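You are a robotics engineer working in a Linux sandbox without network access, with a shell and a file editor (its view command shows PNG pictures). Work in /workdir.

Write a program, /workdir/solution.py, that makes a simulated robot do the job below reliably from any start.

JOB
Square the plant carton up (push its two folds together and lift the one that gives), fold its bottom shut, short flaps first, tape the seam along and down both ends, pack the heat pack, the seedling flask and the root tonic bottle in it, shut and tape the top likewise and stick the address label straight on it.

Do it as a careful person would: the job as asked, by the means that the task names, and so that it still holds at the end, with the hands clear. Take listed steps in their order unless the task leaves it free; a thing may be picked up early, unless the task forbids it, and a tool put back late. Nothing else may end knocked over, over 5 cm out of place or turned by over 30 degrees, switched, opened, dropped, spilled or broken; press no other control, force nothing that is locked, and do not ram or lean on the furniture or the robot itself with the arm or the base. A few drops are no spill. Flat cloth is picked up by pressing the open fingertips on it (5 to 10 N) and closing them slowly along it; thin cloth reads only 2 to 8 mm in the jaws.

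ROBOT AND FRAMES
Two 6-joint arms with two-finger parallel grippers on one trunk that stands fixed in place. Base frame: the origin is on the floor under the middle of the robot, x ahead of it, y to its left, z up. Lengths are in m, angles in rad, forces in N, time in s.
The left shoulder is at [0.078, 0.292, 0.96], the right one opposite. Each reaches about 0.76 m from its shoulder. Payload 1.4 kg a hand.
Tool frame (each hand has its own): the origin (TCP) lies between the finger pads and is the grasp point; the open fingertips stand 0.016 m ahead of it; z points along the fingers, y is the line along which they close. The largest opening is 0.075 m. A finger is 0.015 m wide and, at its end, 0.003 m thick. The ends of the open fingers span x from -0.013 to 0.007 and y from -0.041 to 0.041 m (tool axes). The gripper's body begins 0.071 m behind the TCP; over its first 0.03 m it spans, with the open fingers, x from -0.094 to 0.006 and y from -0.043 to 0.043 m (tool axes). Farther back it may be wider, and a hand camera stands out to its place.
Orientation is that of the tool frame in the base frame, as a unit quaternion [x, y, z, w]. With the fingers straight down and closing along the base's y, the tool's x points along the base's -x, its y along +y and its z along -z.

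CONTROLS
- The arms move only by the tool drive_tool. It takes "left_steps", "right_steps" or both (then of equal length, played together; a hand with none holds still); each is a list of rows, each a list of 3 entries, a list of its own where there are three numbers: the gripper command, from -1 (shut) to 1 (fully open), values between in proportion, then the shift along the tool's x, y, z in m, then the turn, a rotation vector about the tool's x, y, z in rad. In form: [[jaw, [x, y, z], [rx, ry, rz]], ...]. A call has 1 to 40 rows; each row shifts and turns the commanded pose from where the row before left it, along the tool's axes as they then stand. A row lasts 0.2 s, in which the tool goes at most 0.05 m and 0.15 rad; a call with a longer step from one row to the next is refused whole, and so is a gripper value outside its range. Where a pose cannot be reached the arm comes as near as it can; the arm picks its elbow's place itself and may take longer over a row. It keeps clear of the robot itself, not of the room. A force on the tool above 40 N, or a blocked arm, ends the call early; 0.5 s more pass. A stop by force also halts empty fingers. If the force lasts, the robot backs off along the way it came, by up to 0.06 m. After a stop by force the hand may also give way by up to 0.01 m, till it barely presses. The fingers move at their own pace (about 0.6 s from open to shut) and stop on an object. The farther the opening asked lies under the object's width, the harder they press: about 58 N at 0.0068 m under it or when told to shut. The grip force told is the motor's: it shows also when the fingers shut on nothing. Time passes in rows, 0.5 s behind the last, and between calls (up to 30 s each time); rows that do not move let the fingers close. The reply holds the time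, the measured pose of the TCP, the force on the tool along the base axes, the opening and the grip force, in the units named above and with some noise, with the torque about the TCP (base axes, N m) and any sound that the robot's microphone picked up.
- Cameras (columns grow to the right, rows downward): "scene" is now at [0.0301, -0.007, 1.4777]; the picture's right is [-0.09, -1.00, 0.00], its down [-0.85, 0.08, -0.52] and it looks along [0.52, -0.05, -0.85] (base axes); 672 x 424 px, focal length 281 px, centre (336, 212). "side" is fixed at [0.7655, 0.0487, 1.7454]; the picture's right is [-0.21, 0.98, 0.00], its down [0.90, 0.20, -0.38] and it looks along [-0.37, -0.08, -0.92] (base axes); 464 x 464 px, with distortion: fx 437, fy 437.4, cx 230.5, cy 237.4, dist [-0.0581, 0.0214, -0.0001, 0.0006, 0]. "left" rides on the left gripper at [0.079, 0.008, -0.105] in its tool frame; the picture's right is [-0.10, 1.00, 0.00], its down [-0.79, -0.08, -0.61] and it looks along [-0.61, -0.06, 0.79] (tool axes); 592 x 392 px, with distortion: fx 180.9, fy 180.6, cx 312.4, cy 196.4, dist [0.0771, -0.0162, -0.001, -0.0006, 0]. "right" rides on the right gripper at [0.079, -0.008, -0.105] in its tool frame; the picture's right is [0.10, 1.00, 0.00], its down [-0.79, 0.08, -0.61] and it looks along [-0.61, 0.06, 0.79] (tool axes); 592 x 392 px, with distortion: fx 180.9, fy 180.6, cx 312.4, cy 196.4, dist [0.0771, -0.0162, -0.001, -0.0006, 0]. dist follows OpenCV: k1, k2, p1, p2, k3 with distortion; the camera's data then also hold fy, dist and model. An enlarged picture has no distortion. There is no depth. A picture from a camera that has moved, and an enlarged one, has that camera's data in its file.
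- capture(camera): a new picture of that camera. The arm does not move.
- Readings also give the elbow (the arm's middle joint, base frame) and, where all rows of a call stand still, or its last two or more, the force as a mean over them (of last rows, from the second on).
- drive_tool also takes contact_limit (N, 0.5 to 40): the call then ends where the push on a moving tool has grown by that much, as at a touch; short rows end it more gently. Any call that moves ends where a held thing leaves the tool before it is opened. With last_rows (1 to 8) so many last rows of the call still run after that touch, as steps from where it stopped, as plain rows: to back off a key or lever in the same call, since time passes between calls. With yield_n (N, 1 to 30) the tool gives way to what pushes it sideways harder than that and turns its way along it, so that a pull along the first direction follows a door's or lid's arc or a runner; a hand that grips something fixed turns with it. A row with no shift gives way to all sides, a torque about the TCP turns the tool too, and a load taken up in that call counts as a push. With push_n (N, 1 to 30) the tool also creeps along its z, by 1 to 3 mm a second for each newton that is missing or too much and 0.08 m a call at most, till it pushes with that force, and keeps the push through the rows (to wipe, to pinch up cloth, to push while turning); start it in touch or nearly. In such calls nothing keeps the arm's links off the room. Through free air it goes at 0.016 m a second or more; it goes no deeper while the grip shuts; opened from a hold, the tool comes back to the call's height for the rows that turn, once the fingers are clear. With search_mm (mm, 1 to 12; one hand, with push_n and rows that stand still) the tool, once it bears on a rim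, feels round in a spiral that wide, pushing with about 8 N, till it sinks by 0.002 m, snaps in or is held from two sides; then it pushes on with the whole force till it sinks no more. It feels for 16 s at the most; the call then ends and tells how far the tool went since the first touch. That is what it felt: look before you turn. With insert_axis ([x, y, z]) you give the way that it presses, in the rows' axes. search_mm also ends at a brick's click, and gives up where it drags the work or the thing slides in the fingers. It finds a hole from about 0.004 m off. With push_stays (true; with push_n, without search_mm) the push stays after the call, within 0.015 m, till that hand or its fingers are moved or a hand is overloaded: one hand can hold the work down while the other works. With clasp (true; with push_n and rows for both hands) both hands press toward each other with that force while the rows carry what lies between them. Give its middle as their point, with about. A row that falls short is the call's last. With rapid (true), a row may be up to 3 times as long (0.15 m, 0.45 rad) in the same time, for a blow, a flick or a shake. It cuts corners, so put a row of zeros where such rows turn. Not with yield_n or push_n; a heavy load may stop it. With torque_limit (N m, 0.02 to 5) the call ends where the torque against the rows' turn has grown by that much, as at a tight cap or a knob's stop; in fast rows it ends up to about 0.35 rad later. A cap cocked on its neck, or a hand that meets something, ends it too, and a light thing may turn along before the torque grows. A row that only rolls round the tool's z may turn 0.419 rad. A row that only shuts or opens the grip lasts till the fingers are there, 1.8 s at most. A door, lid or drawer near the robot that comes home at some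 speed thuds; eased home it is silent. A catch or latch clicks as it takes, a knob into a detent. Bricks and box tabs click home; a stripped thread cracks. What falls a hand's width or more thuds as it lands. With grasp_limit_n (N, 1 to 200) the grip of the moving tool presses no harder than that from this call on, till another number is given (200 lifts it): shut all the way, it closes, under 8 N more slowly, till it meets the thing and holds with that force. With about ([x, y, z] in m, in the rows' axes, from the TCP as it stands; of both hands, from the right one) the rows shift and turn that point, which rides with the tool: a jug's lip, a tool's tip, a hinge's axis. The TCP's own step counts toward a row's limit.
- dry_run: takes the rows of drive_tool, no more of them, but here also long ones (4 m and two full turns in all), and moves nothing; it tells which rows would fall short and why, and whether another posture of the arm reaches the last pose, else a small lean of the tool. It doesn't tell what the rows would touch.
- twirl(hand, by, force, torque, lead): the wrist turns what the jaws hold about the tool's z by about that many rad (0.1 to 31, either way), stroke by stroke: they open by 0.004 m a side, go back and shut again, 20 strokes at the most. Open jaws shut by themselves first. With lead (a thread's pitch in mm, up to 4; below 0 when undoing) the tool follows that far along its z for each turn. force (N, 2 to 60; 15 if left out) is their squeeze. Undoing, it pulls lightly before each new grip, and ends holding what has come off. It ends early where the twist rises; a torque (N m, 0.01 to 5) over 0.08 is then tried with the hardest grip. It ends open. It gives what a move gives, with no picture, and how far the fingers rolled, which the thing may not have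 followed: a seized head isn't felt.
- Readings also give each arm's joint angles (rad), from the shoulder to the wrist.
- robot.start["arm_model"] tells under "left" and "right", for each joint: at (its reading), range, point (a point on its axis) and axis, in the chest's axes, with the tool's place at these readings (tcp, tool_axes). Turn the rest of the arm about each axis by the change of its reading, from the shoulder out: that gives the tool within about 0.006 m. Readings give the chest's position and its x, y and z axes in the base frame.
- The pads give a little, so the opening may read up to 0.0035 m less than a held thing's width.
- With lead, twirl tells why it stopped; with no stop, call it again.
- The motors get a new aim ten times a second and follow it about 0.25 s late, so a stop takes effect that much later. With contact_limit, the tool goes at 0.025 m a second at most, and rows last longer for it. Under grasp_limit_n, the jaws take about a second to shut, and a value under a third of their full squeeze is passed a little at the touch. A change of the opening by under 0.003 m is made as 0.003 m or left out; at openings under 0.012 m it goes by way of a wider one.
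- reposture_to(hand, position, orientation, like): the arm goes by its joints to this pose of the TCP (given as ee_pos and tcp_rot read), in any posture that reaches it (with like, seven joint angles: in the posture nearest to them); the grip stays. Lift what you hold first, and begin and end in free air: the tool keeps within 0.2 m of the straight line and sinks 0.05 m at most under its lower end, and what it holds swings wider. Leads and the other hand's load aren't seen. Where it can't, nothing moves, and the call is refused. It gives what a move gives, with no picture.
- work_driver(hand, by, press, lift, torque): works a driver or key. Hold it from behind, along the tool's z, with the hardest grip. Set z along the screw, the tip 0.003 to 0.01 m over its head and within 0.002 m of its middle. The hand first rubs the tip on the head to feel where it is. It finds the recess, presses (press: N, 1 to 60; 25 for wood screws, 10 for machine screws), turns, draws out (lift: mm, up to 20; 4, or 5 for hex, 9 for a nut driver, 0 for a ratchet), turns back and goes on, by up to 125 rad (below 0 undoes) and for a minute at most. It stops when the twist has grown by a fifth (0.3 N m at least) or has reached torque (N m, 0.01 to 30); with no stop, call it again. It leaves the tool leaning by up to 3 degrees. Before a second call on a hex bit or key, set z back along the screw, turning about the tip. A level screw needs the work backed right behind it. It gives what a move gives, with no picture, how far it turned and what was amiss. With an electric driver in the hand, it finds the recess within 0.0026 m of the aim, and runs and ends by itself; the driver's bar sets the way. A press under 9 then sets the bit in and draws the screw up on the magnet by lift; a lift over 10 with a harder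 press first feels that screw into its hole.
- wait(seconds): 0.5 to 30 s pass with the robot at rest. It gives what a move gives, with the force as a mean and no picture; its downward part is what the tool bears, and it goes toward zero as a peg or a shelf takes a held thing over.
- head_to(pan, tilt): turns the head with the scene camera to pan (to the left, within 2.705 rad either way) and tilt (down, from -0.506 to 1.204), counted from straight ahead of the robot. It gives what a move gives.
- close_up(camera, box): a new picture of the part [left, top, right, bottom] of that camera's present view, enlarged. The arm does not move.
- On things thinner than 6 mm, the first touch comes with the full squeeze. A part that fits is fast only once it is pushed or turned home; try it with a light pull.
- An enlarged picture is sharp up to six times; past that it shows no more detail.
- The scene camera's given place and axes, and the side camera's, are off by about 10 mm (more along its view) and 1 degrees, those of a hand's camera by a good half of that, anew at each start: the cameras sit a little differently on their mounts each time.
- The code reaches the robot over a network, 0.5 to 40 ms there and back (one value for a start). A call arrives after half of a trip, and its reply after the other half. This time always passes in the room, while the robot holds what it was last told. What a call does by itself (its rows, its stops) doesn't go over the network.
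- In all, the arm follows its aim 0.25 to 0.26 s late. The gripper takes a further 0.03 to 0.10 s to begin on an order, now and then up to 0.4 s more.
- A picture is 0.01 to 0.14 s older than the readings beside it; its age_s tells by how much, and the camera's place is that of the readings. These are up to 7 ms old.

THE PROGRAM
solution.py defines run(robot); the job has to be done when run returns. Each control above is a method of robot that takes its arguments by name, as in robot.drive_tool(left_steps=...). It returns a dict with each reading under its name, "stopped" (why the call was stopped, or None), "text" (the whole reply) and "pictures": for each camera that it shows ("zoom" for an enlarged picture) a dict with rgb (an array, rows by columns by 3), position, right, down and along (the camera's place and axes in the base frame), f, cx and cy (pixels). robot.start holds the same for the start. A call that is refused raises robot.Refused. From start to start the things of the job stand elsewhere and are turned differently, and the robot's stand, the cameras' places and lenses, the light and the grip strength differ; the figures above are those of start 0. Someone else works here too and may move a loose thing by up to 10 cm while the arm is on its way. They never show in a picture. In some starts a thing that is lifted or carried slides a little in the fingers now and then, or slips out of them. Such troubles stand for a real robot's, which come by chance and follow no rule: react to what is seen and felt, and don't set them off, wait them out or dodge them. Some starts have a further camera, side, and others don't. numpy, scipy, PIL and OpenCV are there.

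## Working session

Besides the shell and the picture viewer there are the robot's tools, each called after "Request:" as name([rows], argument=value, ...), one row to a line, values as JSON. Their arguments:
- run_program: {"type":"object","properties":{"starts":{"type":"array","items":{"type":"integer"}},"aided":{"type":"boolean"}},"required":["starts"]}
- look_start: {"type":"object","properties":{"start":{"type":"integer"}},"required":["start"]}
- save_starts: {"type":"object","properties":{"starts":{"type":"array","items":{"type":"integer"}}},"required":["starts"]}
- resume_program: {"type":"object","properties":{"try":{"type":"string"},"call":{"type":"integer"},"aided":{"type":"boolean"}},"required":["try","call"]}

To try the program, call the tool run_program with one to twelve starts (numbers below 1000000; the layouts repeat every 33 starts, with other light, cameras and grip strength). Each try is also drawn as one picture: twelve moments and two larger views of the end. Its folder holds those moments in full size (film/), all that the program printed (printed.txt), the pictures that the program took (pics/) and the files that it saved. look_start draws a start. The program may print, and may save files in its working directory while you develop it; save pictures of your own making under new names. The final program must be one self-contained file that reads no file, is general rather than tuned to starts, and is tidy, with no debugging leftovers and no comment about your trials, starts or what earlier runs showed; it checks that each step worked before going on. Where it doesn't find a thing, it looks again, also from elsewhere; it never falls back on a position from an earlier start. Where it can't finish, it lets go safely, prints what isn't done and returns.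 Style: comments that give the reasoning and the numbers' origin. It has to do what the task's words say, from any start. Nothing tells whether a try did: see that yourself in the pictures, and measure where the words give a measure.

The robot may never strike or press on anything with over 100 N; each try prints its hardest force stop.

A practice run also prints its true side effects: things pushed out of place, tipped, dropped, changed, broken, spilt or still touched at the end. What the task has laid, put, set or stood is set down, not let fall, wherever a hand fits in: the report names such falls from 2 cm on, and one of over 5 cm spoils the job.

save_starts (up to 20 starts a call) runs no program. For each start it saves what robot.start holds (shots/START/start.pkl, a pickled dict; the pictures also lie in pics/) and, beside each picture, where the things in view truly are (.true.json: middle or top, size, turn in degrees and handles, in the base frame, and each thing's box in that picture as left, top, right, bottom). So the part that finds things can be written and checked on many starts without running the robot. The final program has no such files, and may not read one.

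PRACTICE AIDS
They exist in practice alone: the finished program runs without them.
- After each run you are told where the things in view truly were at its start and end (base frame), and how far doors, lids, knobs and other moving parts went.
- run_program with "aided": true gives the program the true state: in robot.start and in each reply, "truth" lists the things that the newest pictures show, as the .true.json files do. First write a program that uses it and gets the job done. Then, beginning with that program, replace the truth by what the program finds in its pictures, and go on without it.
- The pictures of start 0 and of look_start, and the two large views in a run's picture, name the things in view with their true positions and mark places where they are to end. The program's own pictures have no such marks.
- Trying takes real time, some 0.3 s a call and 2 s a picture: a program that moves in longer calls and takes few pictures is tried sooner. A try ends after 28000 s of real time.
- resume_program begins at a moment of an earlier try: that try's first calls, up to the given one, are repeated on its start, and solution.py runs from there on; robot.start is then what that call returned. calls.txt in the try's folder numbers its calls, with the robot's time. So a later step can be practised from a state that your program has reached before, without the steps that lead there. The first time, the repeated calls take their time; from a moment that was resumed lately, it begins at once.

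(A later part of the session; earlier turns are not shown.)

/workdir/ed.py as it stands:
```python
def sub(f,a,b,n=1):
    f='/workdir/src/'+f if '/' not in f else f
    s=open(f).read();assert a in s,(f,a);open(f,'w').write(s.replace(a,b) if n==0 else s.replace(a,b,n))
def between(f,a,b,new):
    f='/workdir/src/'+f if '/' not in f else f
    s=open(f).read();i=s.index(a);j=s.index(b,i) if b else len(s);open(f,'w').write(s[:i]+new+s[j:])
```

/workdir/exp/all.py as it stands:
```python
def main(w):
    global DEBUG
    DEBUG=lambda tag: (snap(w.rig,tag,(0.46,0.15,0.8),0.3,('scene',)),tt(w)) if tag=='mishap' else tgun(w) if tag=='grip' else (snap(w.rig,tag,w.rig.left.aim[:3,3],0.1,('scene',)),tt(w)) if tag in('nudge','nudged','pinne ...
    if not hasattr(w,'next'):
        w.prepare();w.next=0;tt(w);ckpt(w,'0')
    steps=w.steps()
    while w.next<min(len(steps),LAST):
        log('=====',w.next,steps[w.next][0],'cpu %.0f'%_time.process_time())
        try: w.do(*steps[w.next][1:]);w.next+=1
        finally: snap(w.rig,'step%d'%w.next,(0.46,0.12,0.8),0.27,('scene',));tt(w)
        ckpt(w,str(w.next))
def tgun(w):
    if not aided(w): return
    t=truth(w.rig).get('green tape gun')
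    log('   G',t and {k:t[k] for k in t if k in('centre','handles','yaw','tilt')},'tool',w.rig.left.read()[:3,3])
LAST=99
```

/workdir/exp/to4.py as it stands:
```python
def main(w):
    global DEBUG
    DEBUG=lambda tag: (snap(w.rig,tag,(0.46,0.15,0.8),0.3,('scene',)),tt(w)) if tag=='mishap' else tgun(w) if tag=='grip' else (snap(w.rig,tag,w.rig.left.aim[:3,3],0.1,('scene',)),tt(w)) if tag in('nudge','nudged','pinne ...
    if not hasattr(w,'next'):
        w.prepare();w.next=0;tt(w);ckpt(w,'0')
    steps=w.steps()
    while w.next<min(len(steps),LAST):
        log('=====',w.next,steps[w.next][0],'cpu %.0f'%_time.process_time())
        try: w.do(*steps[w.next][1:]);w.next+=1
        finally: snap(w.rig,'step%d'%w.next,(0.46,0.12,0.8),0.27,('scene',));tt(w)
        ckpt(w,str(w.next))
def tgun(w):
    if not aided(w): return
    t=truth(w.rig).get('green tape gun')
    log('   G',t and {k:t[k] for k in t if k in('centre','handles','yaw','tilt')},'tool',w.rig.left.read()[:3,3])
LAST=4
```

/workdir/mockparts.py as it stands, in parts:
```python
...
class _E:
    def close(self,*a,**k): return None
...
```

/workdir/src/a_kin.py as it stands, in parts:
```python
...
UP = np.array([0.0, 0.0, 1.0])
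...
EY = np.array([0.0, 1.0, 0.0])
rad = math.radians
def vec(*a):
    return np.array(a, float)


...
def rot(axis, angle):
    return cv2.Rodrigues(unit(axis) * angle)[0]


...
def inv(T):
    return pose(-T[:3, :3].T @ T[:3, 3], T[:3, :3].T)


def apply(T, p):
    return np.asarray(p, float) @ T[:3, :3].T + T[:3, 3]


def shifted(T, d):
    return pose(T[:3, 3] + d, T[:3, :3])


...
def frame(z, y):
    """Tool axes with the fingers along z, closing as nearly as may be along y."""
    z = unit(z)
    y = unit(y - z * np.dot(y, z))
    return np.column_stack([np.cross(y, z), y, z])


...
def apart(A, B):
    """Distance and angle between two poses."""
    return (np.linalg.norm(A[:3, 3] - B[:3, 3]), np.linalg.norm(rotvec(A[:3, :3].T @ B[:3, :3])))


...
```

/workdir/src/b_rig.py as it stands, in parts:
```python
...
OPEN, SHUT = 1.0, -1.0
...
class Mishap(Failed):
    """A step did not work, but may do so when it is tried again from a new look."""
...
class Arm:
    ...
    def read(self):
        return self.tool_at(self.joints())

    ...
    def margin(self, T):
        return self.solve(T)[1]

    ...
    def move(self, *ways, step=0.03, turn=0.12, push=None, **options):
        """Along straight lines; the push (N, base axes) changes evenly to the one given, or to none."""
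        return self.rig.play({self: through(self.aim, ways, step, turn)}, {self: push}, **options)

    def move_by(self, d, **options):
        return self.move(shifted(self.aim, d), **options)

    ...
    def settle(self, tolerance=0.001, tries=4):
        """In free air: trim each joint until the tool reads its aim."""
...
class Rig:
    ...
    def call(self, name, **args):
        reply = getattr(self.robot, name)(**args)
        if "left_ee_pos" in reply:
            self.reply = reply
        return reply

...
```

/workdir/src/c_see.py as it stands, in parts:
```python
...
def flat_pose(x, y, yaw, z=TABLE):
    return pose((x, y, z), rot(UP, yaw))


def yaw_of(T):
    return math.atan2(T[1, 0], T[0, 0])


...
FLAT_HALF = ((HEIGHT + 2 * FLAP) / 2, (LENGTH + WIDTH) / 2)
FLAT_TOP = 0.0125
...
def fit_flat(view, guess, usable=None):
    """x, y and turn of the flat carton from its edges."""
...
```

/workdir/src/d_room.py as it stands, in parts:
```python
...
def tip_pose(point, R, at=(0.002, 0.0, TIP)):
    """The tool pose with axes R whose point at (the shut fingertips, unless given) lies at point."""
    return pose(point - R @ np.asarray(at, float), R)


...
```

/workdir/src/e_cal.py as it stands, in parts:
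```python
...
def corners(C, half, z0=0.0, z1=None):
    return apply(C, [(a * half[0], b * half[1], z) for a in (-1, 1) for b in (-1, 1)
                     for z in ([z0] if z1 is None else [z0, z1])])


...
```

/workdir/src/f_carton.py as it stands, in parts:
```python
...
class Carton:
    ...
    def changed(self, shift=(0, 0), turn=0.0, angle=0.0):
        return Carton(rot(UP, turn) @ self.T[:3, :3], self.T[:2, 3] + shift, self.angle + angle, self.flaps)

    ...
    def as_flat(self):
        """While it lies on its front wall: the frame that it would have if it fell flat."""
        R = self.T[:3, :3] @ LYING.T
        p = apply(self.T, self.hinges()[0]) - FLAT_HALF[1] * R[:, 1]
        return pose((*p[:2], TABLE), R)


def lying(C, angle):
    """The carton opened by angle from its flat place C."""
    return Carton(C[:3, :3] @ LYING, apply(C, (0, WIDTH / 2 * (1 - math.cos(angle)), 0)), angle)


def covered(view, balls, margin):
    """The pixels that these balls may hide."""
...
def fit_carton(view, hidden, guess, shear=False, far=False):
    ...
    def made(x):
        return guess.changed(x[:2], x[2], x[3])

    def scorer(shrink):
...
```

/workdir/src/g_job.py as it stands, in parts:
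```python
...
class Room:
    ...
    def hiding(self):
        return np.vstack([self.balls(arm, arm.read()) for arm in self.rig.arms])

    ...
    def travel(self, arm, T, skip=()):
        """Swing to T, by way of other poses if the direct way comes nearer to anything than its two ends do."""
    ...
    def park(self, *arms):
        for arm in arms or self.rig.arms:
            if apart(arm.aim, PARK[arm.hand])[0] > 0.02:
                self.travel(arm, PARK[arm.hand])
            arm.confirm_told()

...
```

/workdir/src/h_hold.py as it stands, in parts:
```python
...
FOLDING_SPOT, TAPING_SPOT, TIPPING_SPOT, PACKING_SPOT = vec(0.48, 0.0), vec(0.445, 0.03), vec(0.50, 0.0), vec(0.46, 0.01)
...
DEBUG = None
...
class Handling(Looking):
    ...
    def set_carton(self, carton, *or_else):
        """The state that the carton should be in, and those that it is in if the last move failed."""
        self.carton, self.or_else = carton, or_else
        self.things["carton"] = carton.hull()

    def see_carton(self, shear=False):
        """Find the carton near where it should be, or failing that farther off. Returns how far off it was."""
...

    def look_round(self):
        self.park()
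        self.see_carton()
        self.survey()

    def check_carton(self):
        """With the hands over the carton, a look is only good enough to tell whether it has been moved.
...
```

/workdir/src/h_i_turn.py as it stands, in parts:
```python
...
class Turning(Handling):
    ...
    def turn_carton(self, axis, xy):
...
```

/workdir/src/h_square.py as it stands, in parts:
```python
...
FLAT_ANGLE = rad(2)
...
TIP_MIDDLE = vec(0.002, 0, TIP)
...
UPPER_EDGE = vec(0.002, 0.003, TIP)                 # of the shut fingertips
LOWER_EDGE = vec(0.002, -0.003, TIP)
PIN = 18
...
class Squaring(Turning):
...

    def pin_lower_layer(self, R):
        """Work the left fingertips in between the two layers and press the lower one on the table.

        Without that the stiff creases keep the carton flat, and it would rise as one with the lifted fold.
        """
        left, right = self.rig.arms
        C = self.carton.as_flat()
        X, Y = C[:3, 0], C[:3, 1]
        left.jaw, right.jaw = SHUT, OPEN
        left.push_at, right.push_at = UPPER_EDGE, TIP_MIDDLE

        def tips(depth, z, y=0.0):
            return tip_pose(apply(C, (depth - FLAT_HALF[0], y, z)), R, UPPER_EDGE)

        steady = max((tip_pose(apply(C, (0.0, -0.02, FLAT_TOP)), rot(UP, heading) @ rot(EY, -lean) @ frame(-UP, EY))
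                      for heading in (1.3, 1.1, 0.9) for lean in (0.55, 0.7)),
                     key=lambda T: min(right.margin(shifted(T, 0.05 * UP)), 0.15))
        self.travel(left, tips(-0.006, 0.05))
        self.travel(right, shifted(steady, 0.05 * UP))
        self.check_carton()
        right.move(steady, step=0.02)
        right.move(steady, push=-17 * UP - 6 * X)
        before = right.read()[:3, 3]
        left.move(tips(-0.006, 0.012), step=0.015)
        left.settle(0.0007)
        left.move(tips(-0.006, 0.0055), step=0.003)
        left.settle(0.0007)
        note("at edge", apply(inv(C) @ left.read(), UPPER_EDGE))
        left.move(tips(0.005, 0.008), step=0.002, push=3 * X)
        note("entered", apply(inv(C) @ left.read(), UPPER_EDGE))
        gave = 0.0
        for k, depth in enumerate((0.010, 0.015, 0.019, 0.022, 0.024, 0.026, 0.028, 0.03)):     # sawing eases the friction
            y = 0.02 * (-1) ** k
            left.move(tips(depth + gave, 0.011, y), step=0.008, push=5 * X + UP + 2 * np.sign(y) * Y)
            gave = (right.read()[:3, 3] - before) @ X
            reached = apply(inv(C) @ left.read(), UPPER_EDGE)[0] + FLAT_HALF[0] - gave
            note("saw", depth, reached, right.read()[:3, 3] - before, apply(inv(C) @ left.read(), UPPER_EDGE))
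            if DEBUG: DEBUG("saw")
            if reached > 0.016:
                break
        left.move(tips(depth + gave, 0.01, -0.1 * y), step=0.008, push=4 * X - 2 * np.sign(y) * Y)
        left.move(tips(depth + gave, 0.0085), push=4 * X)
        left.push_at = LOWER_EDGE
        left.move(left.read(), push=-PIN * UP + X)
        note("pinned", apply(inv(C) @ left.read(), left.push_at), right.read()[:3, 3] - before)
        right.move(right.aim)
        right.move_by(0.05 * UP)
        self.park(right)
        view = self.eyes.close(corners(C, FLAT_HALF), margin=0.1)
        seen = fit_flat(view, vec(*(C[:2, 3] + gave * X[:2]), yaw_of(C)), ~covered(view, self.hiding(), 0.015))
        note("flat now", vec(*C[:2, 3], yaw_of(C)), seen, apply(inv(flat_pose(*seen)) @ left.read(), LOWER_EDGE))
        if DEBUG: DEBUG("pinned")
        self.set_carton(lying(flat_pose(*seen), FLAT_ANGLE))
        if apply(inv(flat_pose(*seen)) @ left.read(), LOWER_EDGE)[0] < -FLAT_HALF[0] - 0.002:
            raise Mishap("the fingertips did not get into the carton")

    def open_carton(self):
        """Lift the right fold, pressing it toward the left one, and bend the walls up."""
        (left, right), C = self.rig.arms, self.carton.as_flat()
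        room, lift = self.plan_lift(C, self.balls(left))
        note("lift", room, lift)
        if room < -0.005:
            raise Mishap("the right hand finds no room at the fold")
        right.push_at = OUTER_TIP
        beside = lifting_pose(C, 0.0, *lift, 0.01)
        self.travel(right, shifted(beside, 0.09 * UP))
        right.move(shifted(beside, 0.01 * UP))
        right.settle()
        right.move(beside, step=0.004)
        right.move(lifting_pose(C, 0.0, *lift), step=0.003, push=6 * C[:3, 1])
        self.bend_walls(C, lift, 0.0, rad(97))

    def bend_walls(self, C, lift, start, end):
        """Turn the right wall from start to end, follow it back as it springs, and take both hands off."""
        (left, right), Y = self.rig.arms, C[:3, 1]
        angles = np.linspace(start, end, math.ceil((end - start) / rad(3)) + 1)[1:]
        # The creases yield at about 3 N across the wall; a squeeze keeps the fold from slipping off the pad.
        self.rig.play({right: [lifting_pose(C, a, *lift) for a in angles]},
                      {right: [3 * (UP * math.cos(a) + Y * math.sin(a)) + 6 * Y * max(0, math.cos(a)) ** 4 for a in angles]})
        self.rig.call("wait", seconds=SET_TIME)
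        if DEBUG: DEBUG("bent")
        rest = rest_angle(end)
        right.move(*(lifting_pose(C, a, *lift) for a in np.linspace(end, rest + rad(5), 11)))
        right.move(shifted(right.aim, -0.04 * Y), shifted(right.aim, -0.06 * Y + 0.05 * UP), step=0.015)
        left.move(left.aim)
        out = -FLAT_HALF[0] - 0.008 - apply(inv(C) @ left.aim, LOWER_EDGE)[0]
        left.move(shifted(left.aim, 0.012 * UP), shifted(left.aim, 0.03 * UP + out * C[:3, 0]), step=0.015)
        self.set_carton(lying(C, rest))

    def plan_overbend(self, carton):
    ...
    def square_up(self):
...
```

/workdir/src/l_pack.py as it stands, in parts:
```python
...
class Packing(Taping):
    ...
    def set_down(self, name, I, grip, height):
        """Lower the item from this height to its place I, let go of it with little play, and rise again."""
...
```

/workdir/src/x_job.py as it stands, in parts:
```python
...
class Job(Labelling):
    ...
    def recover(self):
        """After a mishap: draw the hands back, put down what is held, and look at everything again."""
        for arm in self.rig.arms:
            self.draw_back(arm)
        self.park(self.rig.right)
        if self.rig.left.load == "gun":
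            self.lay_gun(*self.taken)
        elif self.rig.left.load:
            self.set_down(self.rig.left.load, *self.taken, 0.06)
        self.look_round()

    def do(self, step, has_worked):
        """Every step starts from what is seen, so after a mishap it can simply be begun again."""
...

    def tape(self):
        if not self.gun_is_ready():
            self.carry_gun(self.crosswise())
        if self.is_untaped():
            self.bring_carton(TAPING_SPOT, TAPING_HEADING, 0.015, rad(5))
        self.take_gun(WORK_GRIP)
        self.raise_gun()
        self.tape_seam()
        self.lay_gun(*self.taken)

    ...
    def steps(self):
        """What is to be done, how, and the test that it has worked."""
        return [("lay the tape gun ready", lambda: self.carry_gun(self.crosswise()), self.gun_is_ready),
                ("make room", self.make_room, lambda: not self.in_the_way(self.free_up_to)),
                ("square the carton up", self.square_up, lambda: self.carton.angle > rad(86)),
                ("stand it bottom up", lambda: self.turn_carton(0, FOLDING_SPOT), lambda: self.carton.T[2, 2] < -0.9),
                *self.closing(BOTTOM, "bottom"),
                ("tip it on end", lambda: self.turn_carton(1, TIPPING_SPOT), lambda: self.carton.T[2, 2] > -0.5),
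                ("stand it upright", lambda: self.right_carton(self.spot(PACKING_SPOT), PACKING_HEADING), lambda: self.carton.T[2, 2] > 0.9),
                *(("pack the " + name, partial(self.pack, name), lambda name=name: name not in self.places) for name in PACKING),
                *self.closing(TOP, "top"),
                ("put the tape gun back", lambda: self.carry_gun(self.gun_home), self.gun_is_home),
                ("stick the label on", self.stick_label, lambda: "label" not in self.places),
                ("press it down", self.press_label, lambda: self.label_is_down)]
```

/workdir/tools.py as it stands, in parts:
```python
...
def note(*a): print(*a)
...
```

```bash
cd /workdir && python3 - <<'EOF'
from ed import *
between('h_square.py','    def pin_lower_layer(self, R):','    def open_carton(self):','''    def pin_lower_layer(self, R):
        """Slip the left fingertips in between the two layers and press the lower one on the table.

        Without that the stiff creases keep the carton flat, and it would rise as one with the lifted fold.
        The tips grip too well to wedge their way in. So they first hook the upper flap and bend it up as
        far as it goes, by 20 degrees, of which it keeps 7: a gap that they pass freely.
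        """
        left, right = self.rig.arms
        C = self.carton.as_flat()
        X = C[:3, 0]
        left.jaw, right.jaw = SHUT, OPEN
        left.push_at, right.push_at = UPPER_EDGE, TIP_MIDDLE

        def tips(depth, z):
            return tip_pose(apply(C, (depth - FLAT_HALF[0], 0, z)), R, UPPER_EDGE)

        steady = max((tip_pose(apply(C, (0.0, -0.02, FLAT_TOP)), rot(UP, heading) @ rot(EY, -lean) @ frame(-UP, EY))
                      for heading in (1.3, 1.1, 0.9) for lean in (0.55, 0.7)),
                     key=lambda T: min(right.margin(shifted(T, 0.05 * UP)), 0.15))
        self.travel(left, tips(-0.006, 0.05))
        self.travel(right, shifted(steady, 0.05 * UP))
        self.check_carton()
        right.move(steady, step=0.02)
        right.move(steady, push=-17 * UP - 3 * X)
        left.move(tips(-0.006, 0.012), step=0.015)
        left.settle(0.0007)
        left.move(tips(-0.006, 0.0055), step=0.003)
        left.settle(0.0007)
        note("at edge", apply(inv(C) @ left.read(), UPPER_EDGE))
        left.move(tips(0.003, 0.0055), step=0.002, push=3 * X)
        note("entered", apply(inv(C) @ left.read(), UPPER_EDGE))
        left.move(tips(0.005, 0.012), step=0.003, push=4 * X + 3.5 * UP)
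        left.move(tips(0.011, 0.04), step=0.003, push=left.push)
        self.rig.call("wait", seconds=3)
        note("hooked", apply(inv(C) @ left.read(), UPPER_EDGE))
        if DEBUG: DEBUG("hooked")
        left.move(tips(-0.004, 0.03), step=0.004)
        left.move(tips(-0.006, 0.013), step=0.005)
        left.settle(0.001)
        left.move(tips(0.006, 0.012), tips(0.017, 0.011), step=0.003)
        note("in", apply(inv(C) @ left.read(), UPPER_EDGE))
        left.push_at = LOWER_EDGE
        left.move(tips(0.015, 0.008), step=0.001, push=-PIN * UP + X)
        right.move(right.aim)
        right.move_by(0.05 * UP)
        self.park(right)
        view = self.eyes.close(corners(C, FLAT_HALF), margin=0.1)
        seen = flat_pose(*fit_flat(view, vec(*C[:2, 3], yaw_of(C)), ~covered(view, self.hiding(), 0.015)))
        self.set_carton(lying(seen, FLAT_ANGLE))
        x, _, z = apply(inv(seen) @ left.read(), LOWER_EDGE)
        note("pinned depth %.4f z %.4f" % (x + FLAT_HALF[0], z), apart(C, seen))
        if DEBUG: DEBUG("pinned")
        if x + FLAT_HALF[0] < 0.002 or z > 0.004:      # pressed hard, the tips read 6 mm lower than they are
            raise Mishap("the fingertips did not get into the carton")

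''')
sub('h_square.py','''        self.set_carton(lying(C, rest))
''','''        self.set_carton(lying(C, rest), lying(C, max(start, FLAT_ANGLE)))
''')
sub('f_carton.py','''        return guess.changed(x[:2], x[2], x[3])
''','''        return guess.changed(x[:2], x[2], np.clip(x[3], -guess.angle, rad(100) - guess.angle))       # the walls spring back from more
''')
sub('h_hold.py','''    def look_round(self):
        self.park()
        self.see_carton()
''','''    def look_round(self, shear=False):
        self.park()
        self.see_carton(shear)
''')
sub('x_job.py','''            self.set_down(self.rig.left.load, *self.taken, 0.06)
        self.look_round()
''','''            self.set_down(self.rig.left.load, *self.taken, 0.06)
        is_tube = abs(self.carton.T[2, 2]) < 0.5 and not self.taped
        self.look_round(shear=is_tube and self.carton.angle > rad(10))
''')
sub('x_job.py','''    def tape(self):''','''    def stand_bottom_up(self):
        if self.carton.angle < rad(80):
            self.square_up()
        self.turn_carton(0, FOLDING_SPOT)

    def tape(self):''')
sub('x_job.py','lambda: self.turn_carton(0, FOLDING_SPOT), lambda','self.stand_bottom_up, lambda')
EOF
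grep -n "set_carton(lying(C, rest" -B12 src/h_square.py | head -5; sed -i "s/in('nudge','nudged','pinned')/in('nudge','nudged')/; s/tgun(w) if tag=='grip'/tgun(w) if tag=='grip' else tt(w) if tag in('hooked','pinned','bent')/" exp/all.py; python3 - <<'EOF'
s=open('/workdir/exp/all.py').read()
open('/workdir/exp/to4.py','w').write(s.replace('LAST=99','LAST=4'))
EOF
time ./mj -s4 -klow 2>&1 | cut -c1-170 | awk '!/^[0-9]+ \(/' | head -70
```

```text
200-        angles = np.linspace(start, end, math.ceil((end - start) / rad(3)) + 1)[1:]
201-        # The creases yield at about 3 N across the wall; a squeeze keeps the fold from slipping off the pad.
202-        self.rig.play({right: [lifting_pose(C, a, *lift) for a in angles]},
203-                      {right: [3 * (UP * math.cos(a) + Y * math.sin(a)) + 6 * Y * max(0, math.cos(a)) ** 4 for a in angles]})
204-        self.rig.call("wait", seconds=SET_TIME)
0   lay the tape gun ready: take_gun left gun -0.027 low way True
0   square the carton up: overbend left own 0.019; bend_walls left own 0.018 
1   lay the tape gun ready: take_gun left gun -0.027 low way True
1   square the carton up: overbend left own 0.019; bend_walls left own 0.018 
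2   lay the tape gun ready: take_gun left gun -0.027 low way True
2   square the carton up: overbend left own 0.020; bend_walls left own 0.018 
3   lay the tape gun ready: take_gun left gun -0.027 low way True
3   square the carton up: overbend left own 0.019; bend_walls left own 0.018 
4   lay the tape gun ready: take_gun left gun -0.029 low way True
5   lay the tape gun ready: take_gun left gun -0.027 low way True
5   square the carton up: overbend left own 0.019; bend_walls left own 0.018 
6   lay the tape gun ready: take_gun left gun -0.028 low way True
7   lay the tape gun ready: take_gun left gun -0.028 low way True
7   square the carton up: overbend left own 0.019; bend_walls left own 0.018 
8   lay the tape gun ready: take_gun left gun -0.027 low way True
8   square the carton up: overbend left own 0.019; bend_walls left own 0.018 
9   lay the tape gun ready: take_gun left gun -0.027 low way True
9   make room: nudge_heat_pack left heat pack -0.011 
9   stand it bottom up: go left margin 0.022 
10   lay the tape gun ready: take_gun left gun -0.027 low way True
10   square the carton up: overbend left own 0.019; bend_walls left own 0.018 
11   lay the tape gun ready: take_gun left gun -0.028 low way True
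11   stand it bottom up: go right told margin 0.005; go right margin -0.022; look_round right told margin 0.005; look_round right margin -0.009 
12   lay the tape gun ready: take_gun left gun -0.027 low way True
12   make room: set_down left flask 0.002 
12   square the carton up: overbend left own 0.019; bend_walls left own 0.018 
13   lay the tape gun ready: take_gun left gun -0.028 low way True
13   square the carton up: overbend left own 0.019; bend_walls left own 0.018 
14   lay the tape gun ready: take_gun left gun -0.028 low way True
14   square the carton up: overbend left own 0.019; bend_walls left own 0.018 
15   lay the tape gun ready: take_gun left gun -0.027 low way True
15   stand it bottom up: go left told margin 0.005; go left margin -0.022; look_round left told margin 0.005; look_round left margin -0.009 
16   lay the tape gun ready: take_gun left gun -0.027 low way True
16   square the carton up: overbend left own 0.019; bend_walls right margin 0.022; bend_walls left own 0.018 
17   lay the tape gun ready: take_gun left gun -0.027 low way True
17   make room: take left leaflet -0.001 
17   square the carton up: overbend left own 0.019; bend_walls left own 0.018 
17   stand it bottom up: go left told margin 0.005; go left margin -0.022; look_round left told margin 0.005; look_round left margin -0.009 
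18   lay the tape gun ready: take_gun left gun -0.027 low way True
19   lay the tape gun ready: take_gun left gun -0.027 low way True
19   square the carton up: overbend left own 0.019; bend_walls left own 0.018 
19   stand it bottom up: go left told margin 0.005; go left margin -0.022; look_round left told margin 0.005; look_round left margin -0.008 
20   lay the tape gun ready: take_gun left gun -0.027 low way False
20   square the carton up: overbend left own 0.019; bend_walls left own 0.018 
21   lay the tape gun ready: take_gun left gun -0.027 low way True
21   square the carton up: overbend left own 0.020; bend_walls left own 0.018 
22   lay the tape gun ready: take_gun left gun -0.027 low way True
22   square the carton up: overbend left own 0.019; bend_walls left own 0.018 
23   lay the tape gun ready: take_gun left gun -0.027 low way True
23   square the carton up: overbend left own 0.019; bend_walls left own 0.018 
24   lay the tape gun ready: take_gun left gun -0.027 low way True
24   square the carton up: overbend left own 0.019; bend_walls left own 0.018 
24   stand it bottom up: go right feeder 0.000 
25   lay the tape gun ready: take_gun left gun -0.027 low way False
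25   square the carton up: overbend left own 0.019; bend_walls left own 0.018 
26   lay the tape gun ready: take_gun left gun -0.027 low way True
26   square the carton up: overbend left own 0.019; bend_walls left own 0.018 
27   lay the tape gun ready: take_gun left gun -0.027 low way True
27   square the carton up: overbend left own 0.019; bend_walls left own 0.018 
28   lay the tape gun ready: take_gun left gun -0.027 low way True
28   make room: nudge_heat_pack left heat pack -0.011 
28   square the carton up: overbend left own 0.019; bend_walls left own 0.018 
29   lay the tape gun ready: take_gun left gun -0.027 low way True
29   square the carton up: overbend left own 0.019; bend_walls left own 0.018 
29   stand it bottom up: go right feeder 0.000 
30   lay the tape gun ready: take_gun left gun -0.027 low way True
30   square the carton up: overbend left own 0.019; bend_walls left own 0.018 
30   stand it bottom up: go left flask 0.002 
31   lay the tape gun ready: take_gun left gun -0.027 low way True
32   lay the tape gun ready: take_gun left gun -0.028 low way True
real	3m13.308s
user	6m10.083s
sys	0m4.004s
```

```bash
cd /workdir && ./mk exp/all.py
```

```text
(no output)
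```

Request:
run_program(starts=[105,99], aided=true)

```text
start 105: the program ran to its end; ended at 192 s after 159 calls; force stops 0; side effects: none; picture: runs/108_start105/film.png
truly, at the start (base frame, m): heat pack middle [0.705, 0.297, 0.751], turned -19.0 degrees; plant carton inside top [0.427, 0.206, 0.818], turned -84.0 degrees; seedling flask middle [0.449, 0.381, 0.779], turned -141.0 degrees; root tonic bottle middle [0.525, 0.404, 0.781], turned -94.0 degrees; address label middle [0.456, -0.205, 0.815], turned -92.0 degrees; plant carton back bottom flap middle [0.398, 0.052, 0.751], turned to 0.0 degrees (shut 90.0, open 0.0); plant carton front bottom flap middle [0.383, 0.201, 0.742], turned to 0.0 degrees (shut 90.0, open 0.0); plant carton back wall middle [0.491, 0.062, 0.751], turned to 178.0 degrees (shut 90.0, open 0.0); plant carton left bottom flap middle [0.383, 0.237, 0.748], turned to 0.0 degrees (shut 90.0, open 0.0); label feeder middle [0.482, -0.206, 0.777], turned -92.0 degrees; plant carton left wall middle [0.473, 0.246, 0.748], turned to 2.0 degrees (shut 90.0, open 0.0); plant carton back top flap middle [0.585, 0.071, 0.751], turned to 0.0 degrees (shut 90.0, open 0.0); plant carton front top flap middle [0.57, 0.22, 0.742], turned to 0.0 degrees (shut 90.0, open 0.0); green tape gun middle [0.542, 0.524, 0.769], turned 3.0 degrees; plant carton left top flap middle [0.562, 0.255, 0.748], turned to 0.0 degrees (shut 90.0, open 0.0)
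truly, at the end (base frame, m): heat pack middle [0.546, 0.536, 0.751], turned 27.0 degrees; plant carton inside top [0.451, 0.202, 0.819], turned -87.0 degrees; seedling flask middle [0.518, 0.401, 0.779], turned -140.0 degrees; root tonic bottle middle [0.387, 0.536, 0.781], turned -52.0 degrees; address label middle [0.456, -0.205, 0.815], turned -92.0 degrees; green tape gun middle [0.293, 0.758, 0.769], turned -23.0 degrees; level float middle [0.458, -0.713, 0.789], turned -90.0 degrees; parts block middle [0.458, -0.67, 0.748], turned -90.0 degrees; level tube middle [0.458, -0.762, 0.78], turned -90.0 degrees; pot deck middle [0.568, -0.445, 0.754], turned -2.0 degrees; plant carton left bottom flap middle [0.409, 0.235, 0.748], turned to 0.4 degrees (shut 90.0, open 0.0)
truly, parts that move: plant carton back bottom flap turns from 90 (shut) to 0 (open) degrees: 0 at the start, 0 to 0.5 on the way, 0.5 at the end; plant carton front bottom flap turns from 90 (shut) to 0 (open) degrees: 0 at the start, 0 to 0 on the way, -0 at the end; plant carton back wall turns from 90 (shut) to 0 (open) degrees: 178 at the start, 178 to 178 on the way, 178 at the end; plant carton left bottom flap turns from 90 (shut) to 0 (open) degrees: 0 at the start, 0 to 0.4 on the way, 0.4 at the end; plant carton left wall turns from 90 (shut) to 0 (open) degrees: 2 at the start, 2 to 2 on the way, 2 at the end; plant carton back top flap turns from 90 (shut) to 0 (open) degrees: 0 at the start, 0 to 0 on the way, 0 at the end; plant carton front top flap turns from 90 (shut) to 0 (open) degrees: 0 at the start, 0 to 0 on the way, 0 at the end; plant carton left top flap turns from 90 (shut) to 0 (open) degrees: 0 at the start, 0 to 0 on the way, 0 at the end
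EXC <run_path>.Failed: an item cannot be reached

start 99: the program ran to its end; ended at 1135 s after 714 calls; force stops 0; side effects: none; picture: runs/108_start99/film.png
truly, at the start (base frame, m): plant carton middle [0.399, 0.044, 0.742], turned -78.0 degrees; heat pack middle [0.641, 0.237, 0.751], turned 24.0 degrees; plant carton inside top [0.351, 0.033, 0.818], turned -78.0 degrees; seedling flask middle [0.361, 0.239, 0.779], turned -95.0 degrees; root tonic bottle middle [0.454, 0.222, 0.781], turned 152.0 degrees; address label middle [0.423, -0.307, 0.815], turned -109.0 degrees; plant carton back bottom flap middle [0.339, -0.122, 0.751], turned to 0.0 degrees (shut 90.0, open 0.0); plant carton front bottom flap middle [0.308, 0.024, 0.742], turned to 0.0 degrees (shut 90.0, open 0.0); plant carton back wall middle [0.431, -0.103, 0.751], turned to 178.0 degrees (shut 90.0, open 0.0); plant carton left bottom flap middle [0.304, 0.059, 0.748], turned to 0.0 degrees (shut 90.0, open 0.0); plant carton left wall middle [0.392, 0.078, 0.748], turned to 2.0 degrees (shut 90.0, open 0.0); plant carton left top flap middle [0.48, 0.097, 0.748], turned to 0.0 degrees (shut 90.0, open 0.0); green tape gun middle [0.492, 0.387, 0.769], turned 1.0 degrees; plant carton front top flap middle [0.491, 0.063, 0.742], turned to 0.0 degrees (shut 90.0, open 0.0); plant carton back top flap middle [0.522, -0.083, 0.751], turned to 0.0 degrees (shut 90.0, open 0.0); label feeder middle [0.447, -0.315, 0.777], turned -109.0 degrees
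truly, at the end (base frame, m): plant carton middle [0.507, 0.002, 0.797], turned -153.0 degrees; heat pack middle [0.411, 0.055, 0.758], turned -154.0 degrees; plant carton inside top [0.472, 0.07, 0.748], turned -153.0 degrees; seedling flask middle [0.493, 0.044, 0.783], turned 50.0 degrees; root tonic bottle middle [0.466, 0.106, 0.785], turned 116.0 degrees; address label middle [0.423, -0.307, 0.815], turned -109.0 degrees; plant carton right top flap middle [0.409, 0.036, 0.846], turned to 94.8 degrees (shut 90.0, open 0.0); plant carton back top flap middle [0.447, 0.131, 0.889], turned to 18.2 degrees (shut 90.0, open 0.0); plant carton right wall middle [0.375, 0.021, 0.797], turned to 92.3 degrees (shut 90.0, open 0.0); plant carton front top flap middle [0.496, 0.024, 0.882], turned to 39.6 degrees (shut 90.0, open 0.0); plant carton back wall middle [0.442, 0.141, 0.797], turned to 87.7 degrees (shut 90.0, open 0.0); plant carton right bottom flap middle [0.409, 0.036, 0.745], turned to 89.7 degrees (shut 90.0, open 0.0); plant carton left top flap middle [0.539, 0.107, 0.848], turned to 91.5 degrees (shut 90.0, open 0.0); plant carton back bottom flap middle [0.459, 0.107, 0.742], turned to 90.0 degrees (shut 90.0, open 0.0); plant carton front bottom flap middle [0.489, 0.036, 0.742], turned to 90.0 degrees (shut 90.0, open 0.0); plant carton left bottom flap middle [0.539, 0.107, 0.745], turned to 89.7 degrees (shut 90.0, open 0.0)
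truly, parts that move: plant carton back bottom flap turns from 90 (shut) to 0 (open) degrees: 0 at the start, -16.3 to 90.3 on the way, 90 at the end; plant carton front bottom flap turns from 90 (shut) to 0 (open) degrees: 0 at the start, -1.5 to 90.3 on the way, 90 at the end; plant carton back wall turns from 90 (shut) to 0 (open) degrees: 178 at the start, 45 to 178 on the way, 87.7 at the end; plant carton left bottom flap turns from 90 (shut) to 0 (open) degrees: 0 at the start, 0 to 151.1 on the way, 89.7 at the end; plant carton left wall turns from 90 (shut) to 0 (open) degrees: 2 at the start, 2 to 135 on the way, 92.3 at the end; plant carton left top flap turns from 90 (shut) to 0 (open) degrees: 0 at the start, -0.6 to 152.3 on the way, 91.5 at the end; plant carton front top flap turns from 90 (shut) to 0 (open) degrees: 0 at the start, -2.7 to 71.2 on the way, 39.6 at the end; plant carton back top flap turns from 90 (shut) to 0 (open) degrees: 0 at the start, -1.4 to 47 on the way, 18.2 at the end
EXC <run_path>.Failed: the jaws missed the flap
```

```bash
cd /workdir; ./dg 108 | cut -c1-200 | head -50; tail -25 runs/108_start105/log.txt | cut -c1-190; grep -n "at edge\|entered\|hooked\|\] in \|pinned" -A1 runs/108_start99/log.txt | cut -c1-200
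```

```text
start105: 
   S1 Failed: an item cannot be reached

start99: 
   S13  !! call 576 drive_tool row 3 (left hand): the held thing left the too |  !! call 577 drive_tool row 1 (left hand): the held thing left the too
   S16 [629] MISHAP the jaws missed the flap++++++ | Failed: the jaws missed the flap

[142] see bottle scene [0.3883 0.5324] 20.103102956967245 share 0.91 moved 0.0000
[143] see heat pack scene [0.5477 0.5329] 28.51121640251598 share 0.98 moved 0.0061
[143] fetch flask -1.0
[145] flat [0.4841 0.1335 0.0976] [0.505 0.126 0.05 ]
[145] slide flat [0, 0] 0.007163489946148016
[148] carton False [0.4854 0.1323 0.7461] 2.0 [55208] fill 0.995 off 0.0013
[151] behind [array([0.0087, 0.0002, 0.    ]), array([ 0.003 ,  0.0006, -0.    ])]
[158] flat [0.5041 0.1264 0.0427] [0.505  0.1264 0.05  ]
[158] fetch flask -1.0
   T  [0.501, 0.204, 0.742] -87.0 0 {'Lb': 0.4}
   I heat pack [0.546, 0.536, 0.751] y27 t0; flask [0.518, 0.401, 0.779] y-140 t0; bottle [0.387, 0.536, 0.781] y-52 t0; label [0.456, -0.205, 0.815] y-92 t0; gun [0.2, 0.778, 0.769] y-23 t0
Traceback (most recent call last):
  File "solution.py", line 2876, in run
    try: main(w)
         ~~~~^^^
  File "solution.py", line 2894, in main
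    try: w.do(*steps[w.next][1:]);w.next+=1
         ~~~~^^^^^^^^^^^^^^^^^^^^
  File "solution.py", line 2722, in do
    step()
    ~~~~^^
  File "solution.py", line 2749, in make_room
    raise Failed("an item cannot be reached")
<run_path>.Failed: an item cannot be reached

69:[205] at edge [-0.137  -0.001   0.0059]
70:[206] entered [-0.1253 -0.0006  0.0069]
71:[209] hooked [-0.121  -0.0003  0.03  ]
72-   T  [0.51, 0.113, 0.742] -86.0 0 {'Kb': -16.3, 'Kt': 0.0, 'bw': 178.0, 'Fb': 0.0, 'Ft': 0.0, 'Lb': 0.4, 'Lt': 0.0, 'lw': 2.0}
--
74:[214] in [-0.1214 -0.0016  0.0069]
75:[219] pinned depth 0.0035 z -0.0044 (np.float64(0.0004618560321466828), np.float64(0.001610162793965203))
76-   T  [0.51, 0.113, 0.742] -86.0 0 {'Kb': -2.6, 'Kt': 0.0, 'bw': 178.0, 'Fb': -0.1, 'Ft': 0.0, 'Lb': 0.4, 'Lt': 0.0, 'lw': 2.0, 'Rb': -0.1}
```

```bash
cd /workdir && cat src/j_fold.py src/l_pack.py
```

```text
# ---------------------------------------------------------- folding the flaps


def creasing_pose(hand, carton, lean, inward, up):
    """Fingers down astride a short wall, their middle this far inward and up from its rim; the hand leans back by lean."""
    s = SIDE[hand]
    return level_frame(carton) @ tip_pose(vec(-0.015, s * (END - BOARD / 2 - inward), HEIGHT / 2 - BOARD + up),
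                                          rot(EY, -lean) @ rot(EX, -s * rad(8)) @ frame(-UP, EY))


class Folding(Squaring):
    """The flaps are worked so that the forces cancel, for the light carton slides or tips under a newton."""

    def right_carton(self, xy, heading):
        """From standing on an end wall: tip it over by the uppermost flap and let it down on its bottom.

        The flap bends along, which spares the wrist a third of the turn.
        """
        carton, flap = self.carton, RIGHT if self.carton.T[2, 0] < 0 else LEFT
        axis, states = level_frame(carton, 1)[:3, 1], []
        for s in np.linspace(0, 1, 17):
            R = rot(UP, s * s * wrap(heading + math.pi / 2 - heading_of(carton, 1))) @ rot(axis, s * math.pi / 2)
            states.append(Carton(R @ carton.T[:3, :3], carton.T[:2, 3] + s * (np.asarray(xy) - carton.T[:2, 3]), carton.angle, carton.flaps))
            states[-1].flaps[TOP][flap] = rad(24) * s
        room, arm, way = self.plan_pinch(flap, TOP, states, 0.02)
        upright = with_flaps(states[-1], [flap], 0.0)
        self.pinch_flap(arm, way[0], flap, TOP)
        self.set_carton(carton, upright)
        self.rig.play({arm: way[1:9]})
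        if DEBUG: DEBUG("half")
        self.rig.play({arm: through(arm.aim, way[9:], 0.015)})
        if DEBUG: DEBUG("down")
        if not arm.is_squeezing():
            raise Mishap("the flap has slipped from the jaws")
        self.leave_flap(arm, upright)

    def crease_long_flap(self, flap, places, goal=None):
        """Pinch the flap and roll it about its crease, pressing down so that the carton does not roll along.

        That is done at the first of these places that leaves the wrist room; then the carton is slid on to its goal.
        """
        best = (-1.0,)
        for place in places:
            states = [self.carton] + slid(self.carton, *place, 8)
            states += [with_flaps(states[-1], [flap], rad(a)) for a in (*np.linspace(6, 73, 12), 65, 57, 49, 42)]
            states += slid(states[-1], *(goal or place), 8)
            best = max(best, (*self.plan_pinch(flap, self.carton.upper_end(), states, 0.015), states), key=lambda b: b[0])
            note("crease", place, best[0])
            if best[0] > 0.013:
                break
        room, arm, way, states = best
        self.pinch_flap(arm, way[0], flap, self.carton.upper_end())
        arm.move(*way[1:9], step=0.012, turn=0.06)
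        arm.move(arm.aim, push=-3 * UP)
        self.rig.play({arm: way[9:21]}, {arm: arm.push})
        self.rig.call("wait", seconds=SET_TIME)
        if DEBUG: DEBUG("bent")
        arm.move(*way[21:25])
        arm.move(*way[25:], step=0.012, turn=0.06)
        arm.settle(0.002, 2)
        if DEBUG: DEBUG("back")
        self.leave_flap(arm, states[-1], 0.02)

    def crease_far_flap(self):
        here, flap = self.carton.T[:2, 3], max(LONG_FLAPS, key=lambda flap: flap_frame(self.carton, flap, self.carton.upper_end())[0, 3])
        self.crease_long_flap(flap, [(here + d, rad(a)) for d in (vec(0, 0), vec(-0.02, 0)) for a in (90, 100, 80)])

    def crease_near_flap(self):
        flap = min(LONG_FLAPS, key=lambda flap: self.carton.flaps[self.carton.upper_end()][flap])
        self.crease_long_flap(flap, [(self.spot(vec(x, 0.01)), rad(a)) for x in (0.46, 0.48, 0.50) for a in (60, 52, 68)],
                              (self.spot(TAPING_SPOT), TAPING_HEADING))

    def bring_carton(self, xy, heading, distance, angle):
        """Slide it, unless it stands within this distance and angle of the place."""
        xy = self.spot(xy)
        for _ in range(3):
            if np.linalg.norm(self.carton.T[:2, 3] - xy) < distance and abs(wrap(2 * (heading_of(self.carton) - heading))) < 2 * angle:
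                return
            self.slide_carton(xy, heading)
            self.look_round()

    def fold_short_flaps(self):
        """Fold both short flaps in, and pinch each against its wall so that it stays down."""
        self.bring_carton(FOLDING_SPOT, math.pi / 2, 0.025, rad(10))
        arms, wide, narrow = self.rig.arms, 0.05, 0.018
        way = ((-0.045, 0.04), (wide / 2 - 0.006, 0.04), (wide / 2 - 0.006, -0.035), (narrow / 2 - 0.006, -0.035))
        leans = {arm: next((lean for lean in np.radians((17, 22, 27)) if
                            min(arm.margin(creasing_pose(arm.hand, self.carton, lean, *p)) for p in way) > 0.08), rad(32)) for arm in arms}

        def go(step, gap, force=0.0, pace=0.01):
            for arm in arms:
                arm.jaw = jaw_for(gap)
            self.rig.move_both(*(creasing_pose(arm.hand, self.carton, leans[arm], *way[step]) for arm in arms), step=pace,
                               pushes=[-force * UP] * 2)

        for arm in arms:
            arm.jaw, arm.push_at = jaw_for(wide), TIP_MIDDLE
            self.travel(arm, creasing_pose(arm.hand, self.carton, leans[arm], *way[0]))
            arm.settle(0.002)
        self.check_carton()
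        go(1, wide)
        go(2, wide, 2)
        go(3, narrow, 1, 0.006)
        self.rig.call("wait", seconds=SET_TIME)
        if DEBUG: DEBUG("pinched")
        go(2, wide)
        go(1, wide, pace=0.02)
        self.set_carton(with_flaps(self.carton, SHORT_FLAPS, math.pi / 2))


# -------------------------------------------------------------------- packing
# Hand and camera together are 0.2 m long, and the carton 0.22 m. To reach its floor with the heat pack, the hand
# goes in lengthwise. Flask and bottle are tall enough for the camera to stay outside, over a long flap; they stand
# at mid-length, where the short flaps pass them by as they are creased.

ITEM_GRIP = 12          # N
PACKING_HEADING = rad(-37)      # of the carton's length: straight away from the left shoulder


def item_grip(name, slope, back, depth):
    """In the item's frame: the fingertips this far back from its middle and under its top."""
    return tip_pose(vec(-back, 0, HALF[name][2] - depth), pointing(0, rad(slope), math.pi), TIP_MIDDLE)


def width_at(name, grip):
    """The item's width in this grip: the bottle is narrower at its cap."""
    return 0.023 if name == "bottle" and grip is PACKING[name][0] else 2 * HALF[name][1]


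def pushed(I, spot, d):
    """Where the heat pack comes to lie when this spot of it is pushed along d; its corners, 0.05 m out, take the friction."""
    for _ in range(8):
        lever = np.cross(UP, I[:3, :3] @ spot)
        turn = lever @ d / 8 / (0.05 ** 2 + lever @ lever)
        I = pose(I[:3, 3] + d / 8 - turn * lever, rot(UP, turn) @ I[:3, :3])
    return I


# For each item: the grip, and the item's place in a frame on the carton's floor.
PACKING = {"heat pack": (item_grip("heat pack", 72, 0.02, 0.015), pose((0.058, -0.02, 0.018), rot(EX, rad(-8)))),
           "flask": (item_grip("flask", 93, 0, 0.016), pose((-0.002, 0.038, 0.040), rot(UP, rad(-90)))),
           "bottle": (item_grip("bottle", 90, 0, 0.013), pose((-0.011, -0.04, 0.043), rot(UP, rad(90))))}


class Packing(Taping):
    """The left hand puts the items in from above; those that stand too far off for that are fetched nearer first."""

    def floor(self):
        return shifted(level_frame(self.carton, 1), (TABLE + BOARD - self.carton.T[2, 3]) * UP)

    def room_at(self, arm, T, opening=MAX_OPENING):
        """The room at T and on the way up from it. The fingers alone may come close to the table."""
        if arm.margin(T) < 0.04:
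            return -1.0
        body = self.balls(arm, T, opening)[len(self.held[arm.hand]) + FINGER_BALLS:]
        return min((body[:, 2] - body[:, 3]).min() - TABLE,
                   *(self.gap(arm, P, ("table", "arm"), opening) for P in (T, self.above(arm, T, 0.03), self.above(arm, T, 0.06))))

    def above(self, arm, T, height):
        return lean_in(arm, shifted(T, height * UP))

    def plan_take(self, name, grips, skews=(0,)):
        """The room, the tool's pose and the grip for taking this item; of equal ones, the first grip."""
        arm, I, best = self.rig.left, self.things[name].T, (-1.0, None, None)
        turns = np.arange(0, 360, 12) if self.things[name].is_round else np.add.outer(skews, (0, 180)).ravel()
        for grip in grips:
            for turn in np.radians(turns):
                T = I @ pose(R=rot(UP, turn)) @ grip
                P = lean_in(arm, T)
                tilt = apart(P, T)[1]
                if tilt < rad(7):
                    best = max(best, (min(self.room_at(arm, P), 0.008) + 0.001 * min(arm.margin(P), 0.5) - 0.01 * tilt, P, grip), key=lambda b: b[0])
            if best[0] > 0.008:
                break
        return best

    def take(self, name, T, grip):
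        arm, held = self.rig.left, inv(self.places[name]) @ T
        arm.jaw, arm.push_at = OPEN, TIP_MIDDLE
        T = self.reach_for(name, arm, lambda: (self.above(arm, self.places[name] @ held, 0.08), self.places[name] @ held))
        arm.move(self.above(arm, T, 0.03))
        arm.settle(0.002)
        arm.move(T, step=0.012)
        arm.settle()
        self.pick_up(arm, name, grip, width_at(name, grip), ITEM_GRIP)
        self.held["left"] = placed_balls(inv(grip), shape_of(name, pose()).shell())
        arm.move(self.above(arm, T, 0.03), self.above(arm, T, 0.06), step=0.015)

    def set_down(self, name, I, grip, height):
        """Lower the item from this height to its place I, let go of it with little play, and rise again."""
        arm = self.rig.left
        way = [lean_in(arm, shifted(I @ grip, h * UP), I[:3, 3] + h * UP) for h in np.linspace(height, 0, 7)]
        self.travel(arm, way[0])
        arm.move(way[1])
        arm.settle(0.002)
        if DEBUG: DEBUG("over")
        arm.move(*way[2:], step=0.012)
        arm.settle(0.002, 2)
        arm.move_by(-0.002 * UP)
        if DEBUG: DEBUG("in")
        if arm.opening() < 0.01:
            raise Mishap("the %s has slipped from the jaws" % name)
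        arm.load = None
        arm.grip(jaw_for(arm.opening() + 0.011))
        self.held["left"] = np.zeros((0, 4))
        arm.move(*way[-2::-1], step=0.02)
        self.put(name, flat_pose(*I[:2, 3], yaw_of(I), FRAME_Z[name]))

    def plan_fetch(self, name):
        grips = [item_grip(name, slope, back, depth) for slope in (70, 60, 50, 42, 35, 28) for back, depth in
                 (((0, 0.03), (0, 0.042)) if self.things[name].is_round else ((0.02, 0.016), (0, 0.016), (-0.02, 0.016)))]
        return self.plan_take(name, grips, (0, -12, 12))

    def free_spot(self, name, grip, stored):
        """A spot far to the left, where this grip can set the item down, and the packing grip can take it and those stored."""
        arm, best = self.rig.left, (-1.0, None)
        others = [t for other, t in self.things.items() if other != name]
        hands = [self.balls(arm, self.plan_take(other, [PACKING[other][0]])[1], MAX_OPENING) for other in stored]
        middles = [np.array([(*t.T[:3, 3], t.half[1] + 0.005)]) for t in others if t.is_round]
        for y in self.bench_edge - np.arange(0.035, 0.2, 0.02):
            for x in np.arange(self.table_edge + 0.04, 0.6, 0.02):
                I = pose((x, y, FRAME_Z[name]), rot(UP, math.atan2(y - BASE_Y, x - BASE_X)))
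                item, worth = shape_of(name, I), 0.1 * y - 0.02 * abs(x - (0.55 if name == "heat pack" else 0.3))
                room = min(0.015, arm.margin(I @ PACKING[name][0]) / 8 + 0.005, arm.margin(I @ grip) / 8)
                if room + worth > best[0]:
                    room = min(room, clearance(item.shell(), others) - 0.005, *map(item.gap, hands + middles),
                               *(self.gap(arm, lean_in(arm, I @ g), ("table", "arm", name), MAX_OPENING) for g in (grip, PACKING[name][0])))
                    best = max(best, (room + worth, I, room), key=lambda b: b[0])
        note("spot", name, best[1][:2, 3], best[2])
        return best[1]

    def pushing_pose(self, point, d):
        """An arm, and the pose from which its shut fingertips can push this point of the heat pack along d."""
        item, fingers = self.things["heat pack"], hand_balls(0.0)
        for arm in self.rig.arms:
            bearing = math.atan2(point[1] - SIDE[arm.hand] * BASE_Y, point[0] - BASE_X)
            for slope, roll in ((s, r) for s in (60, 50, 42, 36, 31, 27) for r in (180, 135, -135, 105, -105)):
                T = tip_pose(vec(*point[:2], TABLE + 0.008), pointing(bearing, rad(slope), rad(roll)))
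                back = next((b for b in np.arange(0.01, 0.06, 0.004) if item.gap(placed_balls(shifted(T, -b * unit(d)), fingers)) > 0.005), 1.0)
                T, stroke = shifted(T, -back * unit(d)), d + 0.008 * unit(d)
                way = [shifted(T, s) for s in (0.03 * UP, *np.linspace(0 * d, stroke, 4))]
                skips = [("arm", "heat pack")] * 2 + [("arm", "heat pack", "carton")] * 3      # the flat carton is pushed along
                if min(map(arm.margin, way)) > 0.06 and min(self.gap(arm, P, skip, 0.0) for P, skip in zip(way, skips)) > 0.004:
                    return arm, T, stroke
        return None

    def nudge_heat_pack(self):
        """Where it lies too far off and crosswise for the jaws, push it nearer and round. Returns whether there was a way."""
        I, (a, b, _) = self.places["heat pack"], HALF["heat pack"]
        others = [t for name, t in self.things.items() if name not in ("heat pack", "carton")]

        def cost(I):
            x, y = I[:2, 3] - (BASE_X, BASE_Y)
            crowded = max(0, 0.035 - clearance(shape_of("heat pack", I).shell(), others))
            return math.hypot(x, y) + 0.1 * math.sin(yaw_of(I) - math.atan2(y, x)) ** 2 + 3 * crowded

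        spots = [(vec(u, s * b, 0), -s * EY) for s in (-1, 1) for u in (-0.034, -0.024, -0.012, 0, 0.012, 0.024, 0.034)]
        spots += [(vec(s * a, u, 0), -s * EX) for s in (-1, 1) for u in (-0.016, 0, 0.016)]
        strokes = [(spot, length * I[:3, :3] @ rot(UP, rad(slant)) @ inward)
                   for spot, inward in spots for slant in (-35, 0, 35) for length in (0.03, 0.05, 0.07)]
        gains = [cost(I) - cost(pushed(I, *stroke)) for stroke in strokes]
        # Near a corner the fingertips often slip off, so such a stroke counts half.
        ranked = sorted(zip(gains, strokes), key=lambda s: -s[0] * (0.5 if np.linalg.norm(s[1][0]) > math.hypot(0.03, b) else 1))
        for gain, (spot, d) in ranked:
            if gain > 0.005 and (plan := self.pushing_pose(apply(I, spot), d)):
                break
        else:
            return False
        arm, T, stroke = plan
        note("nudge", arm.hand, I[:2, 3], math.degrees(yaw_of(I)), spot, d, cost(I), cost(pushed(I, spot, d)), math.degrees(yaw_of(pushed(I, spot, d))))
        arm.jaw, arm.push_at, held = SHUT, TIP_MIDDLE, inv(I) @ T
        T = self.reach_for("heat pack", arm, lambda: (self.above(arm, self.places["heat pack"] @ held, 0.07), self.places["heat pack"] @ held))
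        arm.move(shifted(T, 0.025 * UP))
        arm.settle(0.002)
        arm.move(T, step=0.008)
        arm.settle(0.002, 2)
        if DEBUG: DEBUG("nudge")
        arm.move_by(stroke, step=0.006, push=0.5 * unit(d))
        if DEBUG: DEBUG("nudged")
        self.put("heat pack", pushed(self.places["heat pack"], spot, d))
        arm.move(self.above(arm, shifted(arm.aim, -0.006 * unit(d)), 0.04), step=0.012)
        return True

    def in_the_way(self, edge):
        """The items that do not stand to the left of edge, or not where the packing grip can take them."""
        return [name for name in ITEMS if name in self.places and
                (self.things[name].rim()[:, 1].min() < edge or self.plan_take(name, [PACKING[name][0]])[0] < 0.004)]

    def clear_table(self, edge):
        for _ in range(16):
            plans = {name: self.plan_fetch(name) for name in self.in_the_way(edge)}
            stored = [name for name in ITEMS if name in self.places and name not in plans]
            if not plans:
                return True
            name = max(plans, key=lambda name: round(plans[name][0], 3) + 0.001 * self.places[name][1, 3])
            room, T, grip = plans[name]
            note("fetch", name, room)
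            if room > 0.002:
                I = self.free_spot(name, grip, stored)
                self.take(name, T, grip)
                self.set_down(name, I, grip, 0.06)
            elif not ("heat pack" in plans and self.nudge_heat_pack()):
                break
            self.look_round()
        return False

    def pack(self, name):
        grip, place = PACKING[name]
        self.bring_carton(PACKING_SPOT, PACKING_HEADING, 0.025, rad(10))
        self.clear_table(0.0)
        self.take(name, self.plan_take(name, [grip])[1], grip)
        self.set_down(name, self.floor() @ place, grip, 0.21)
        self.lifted(name)
```

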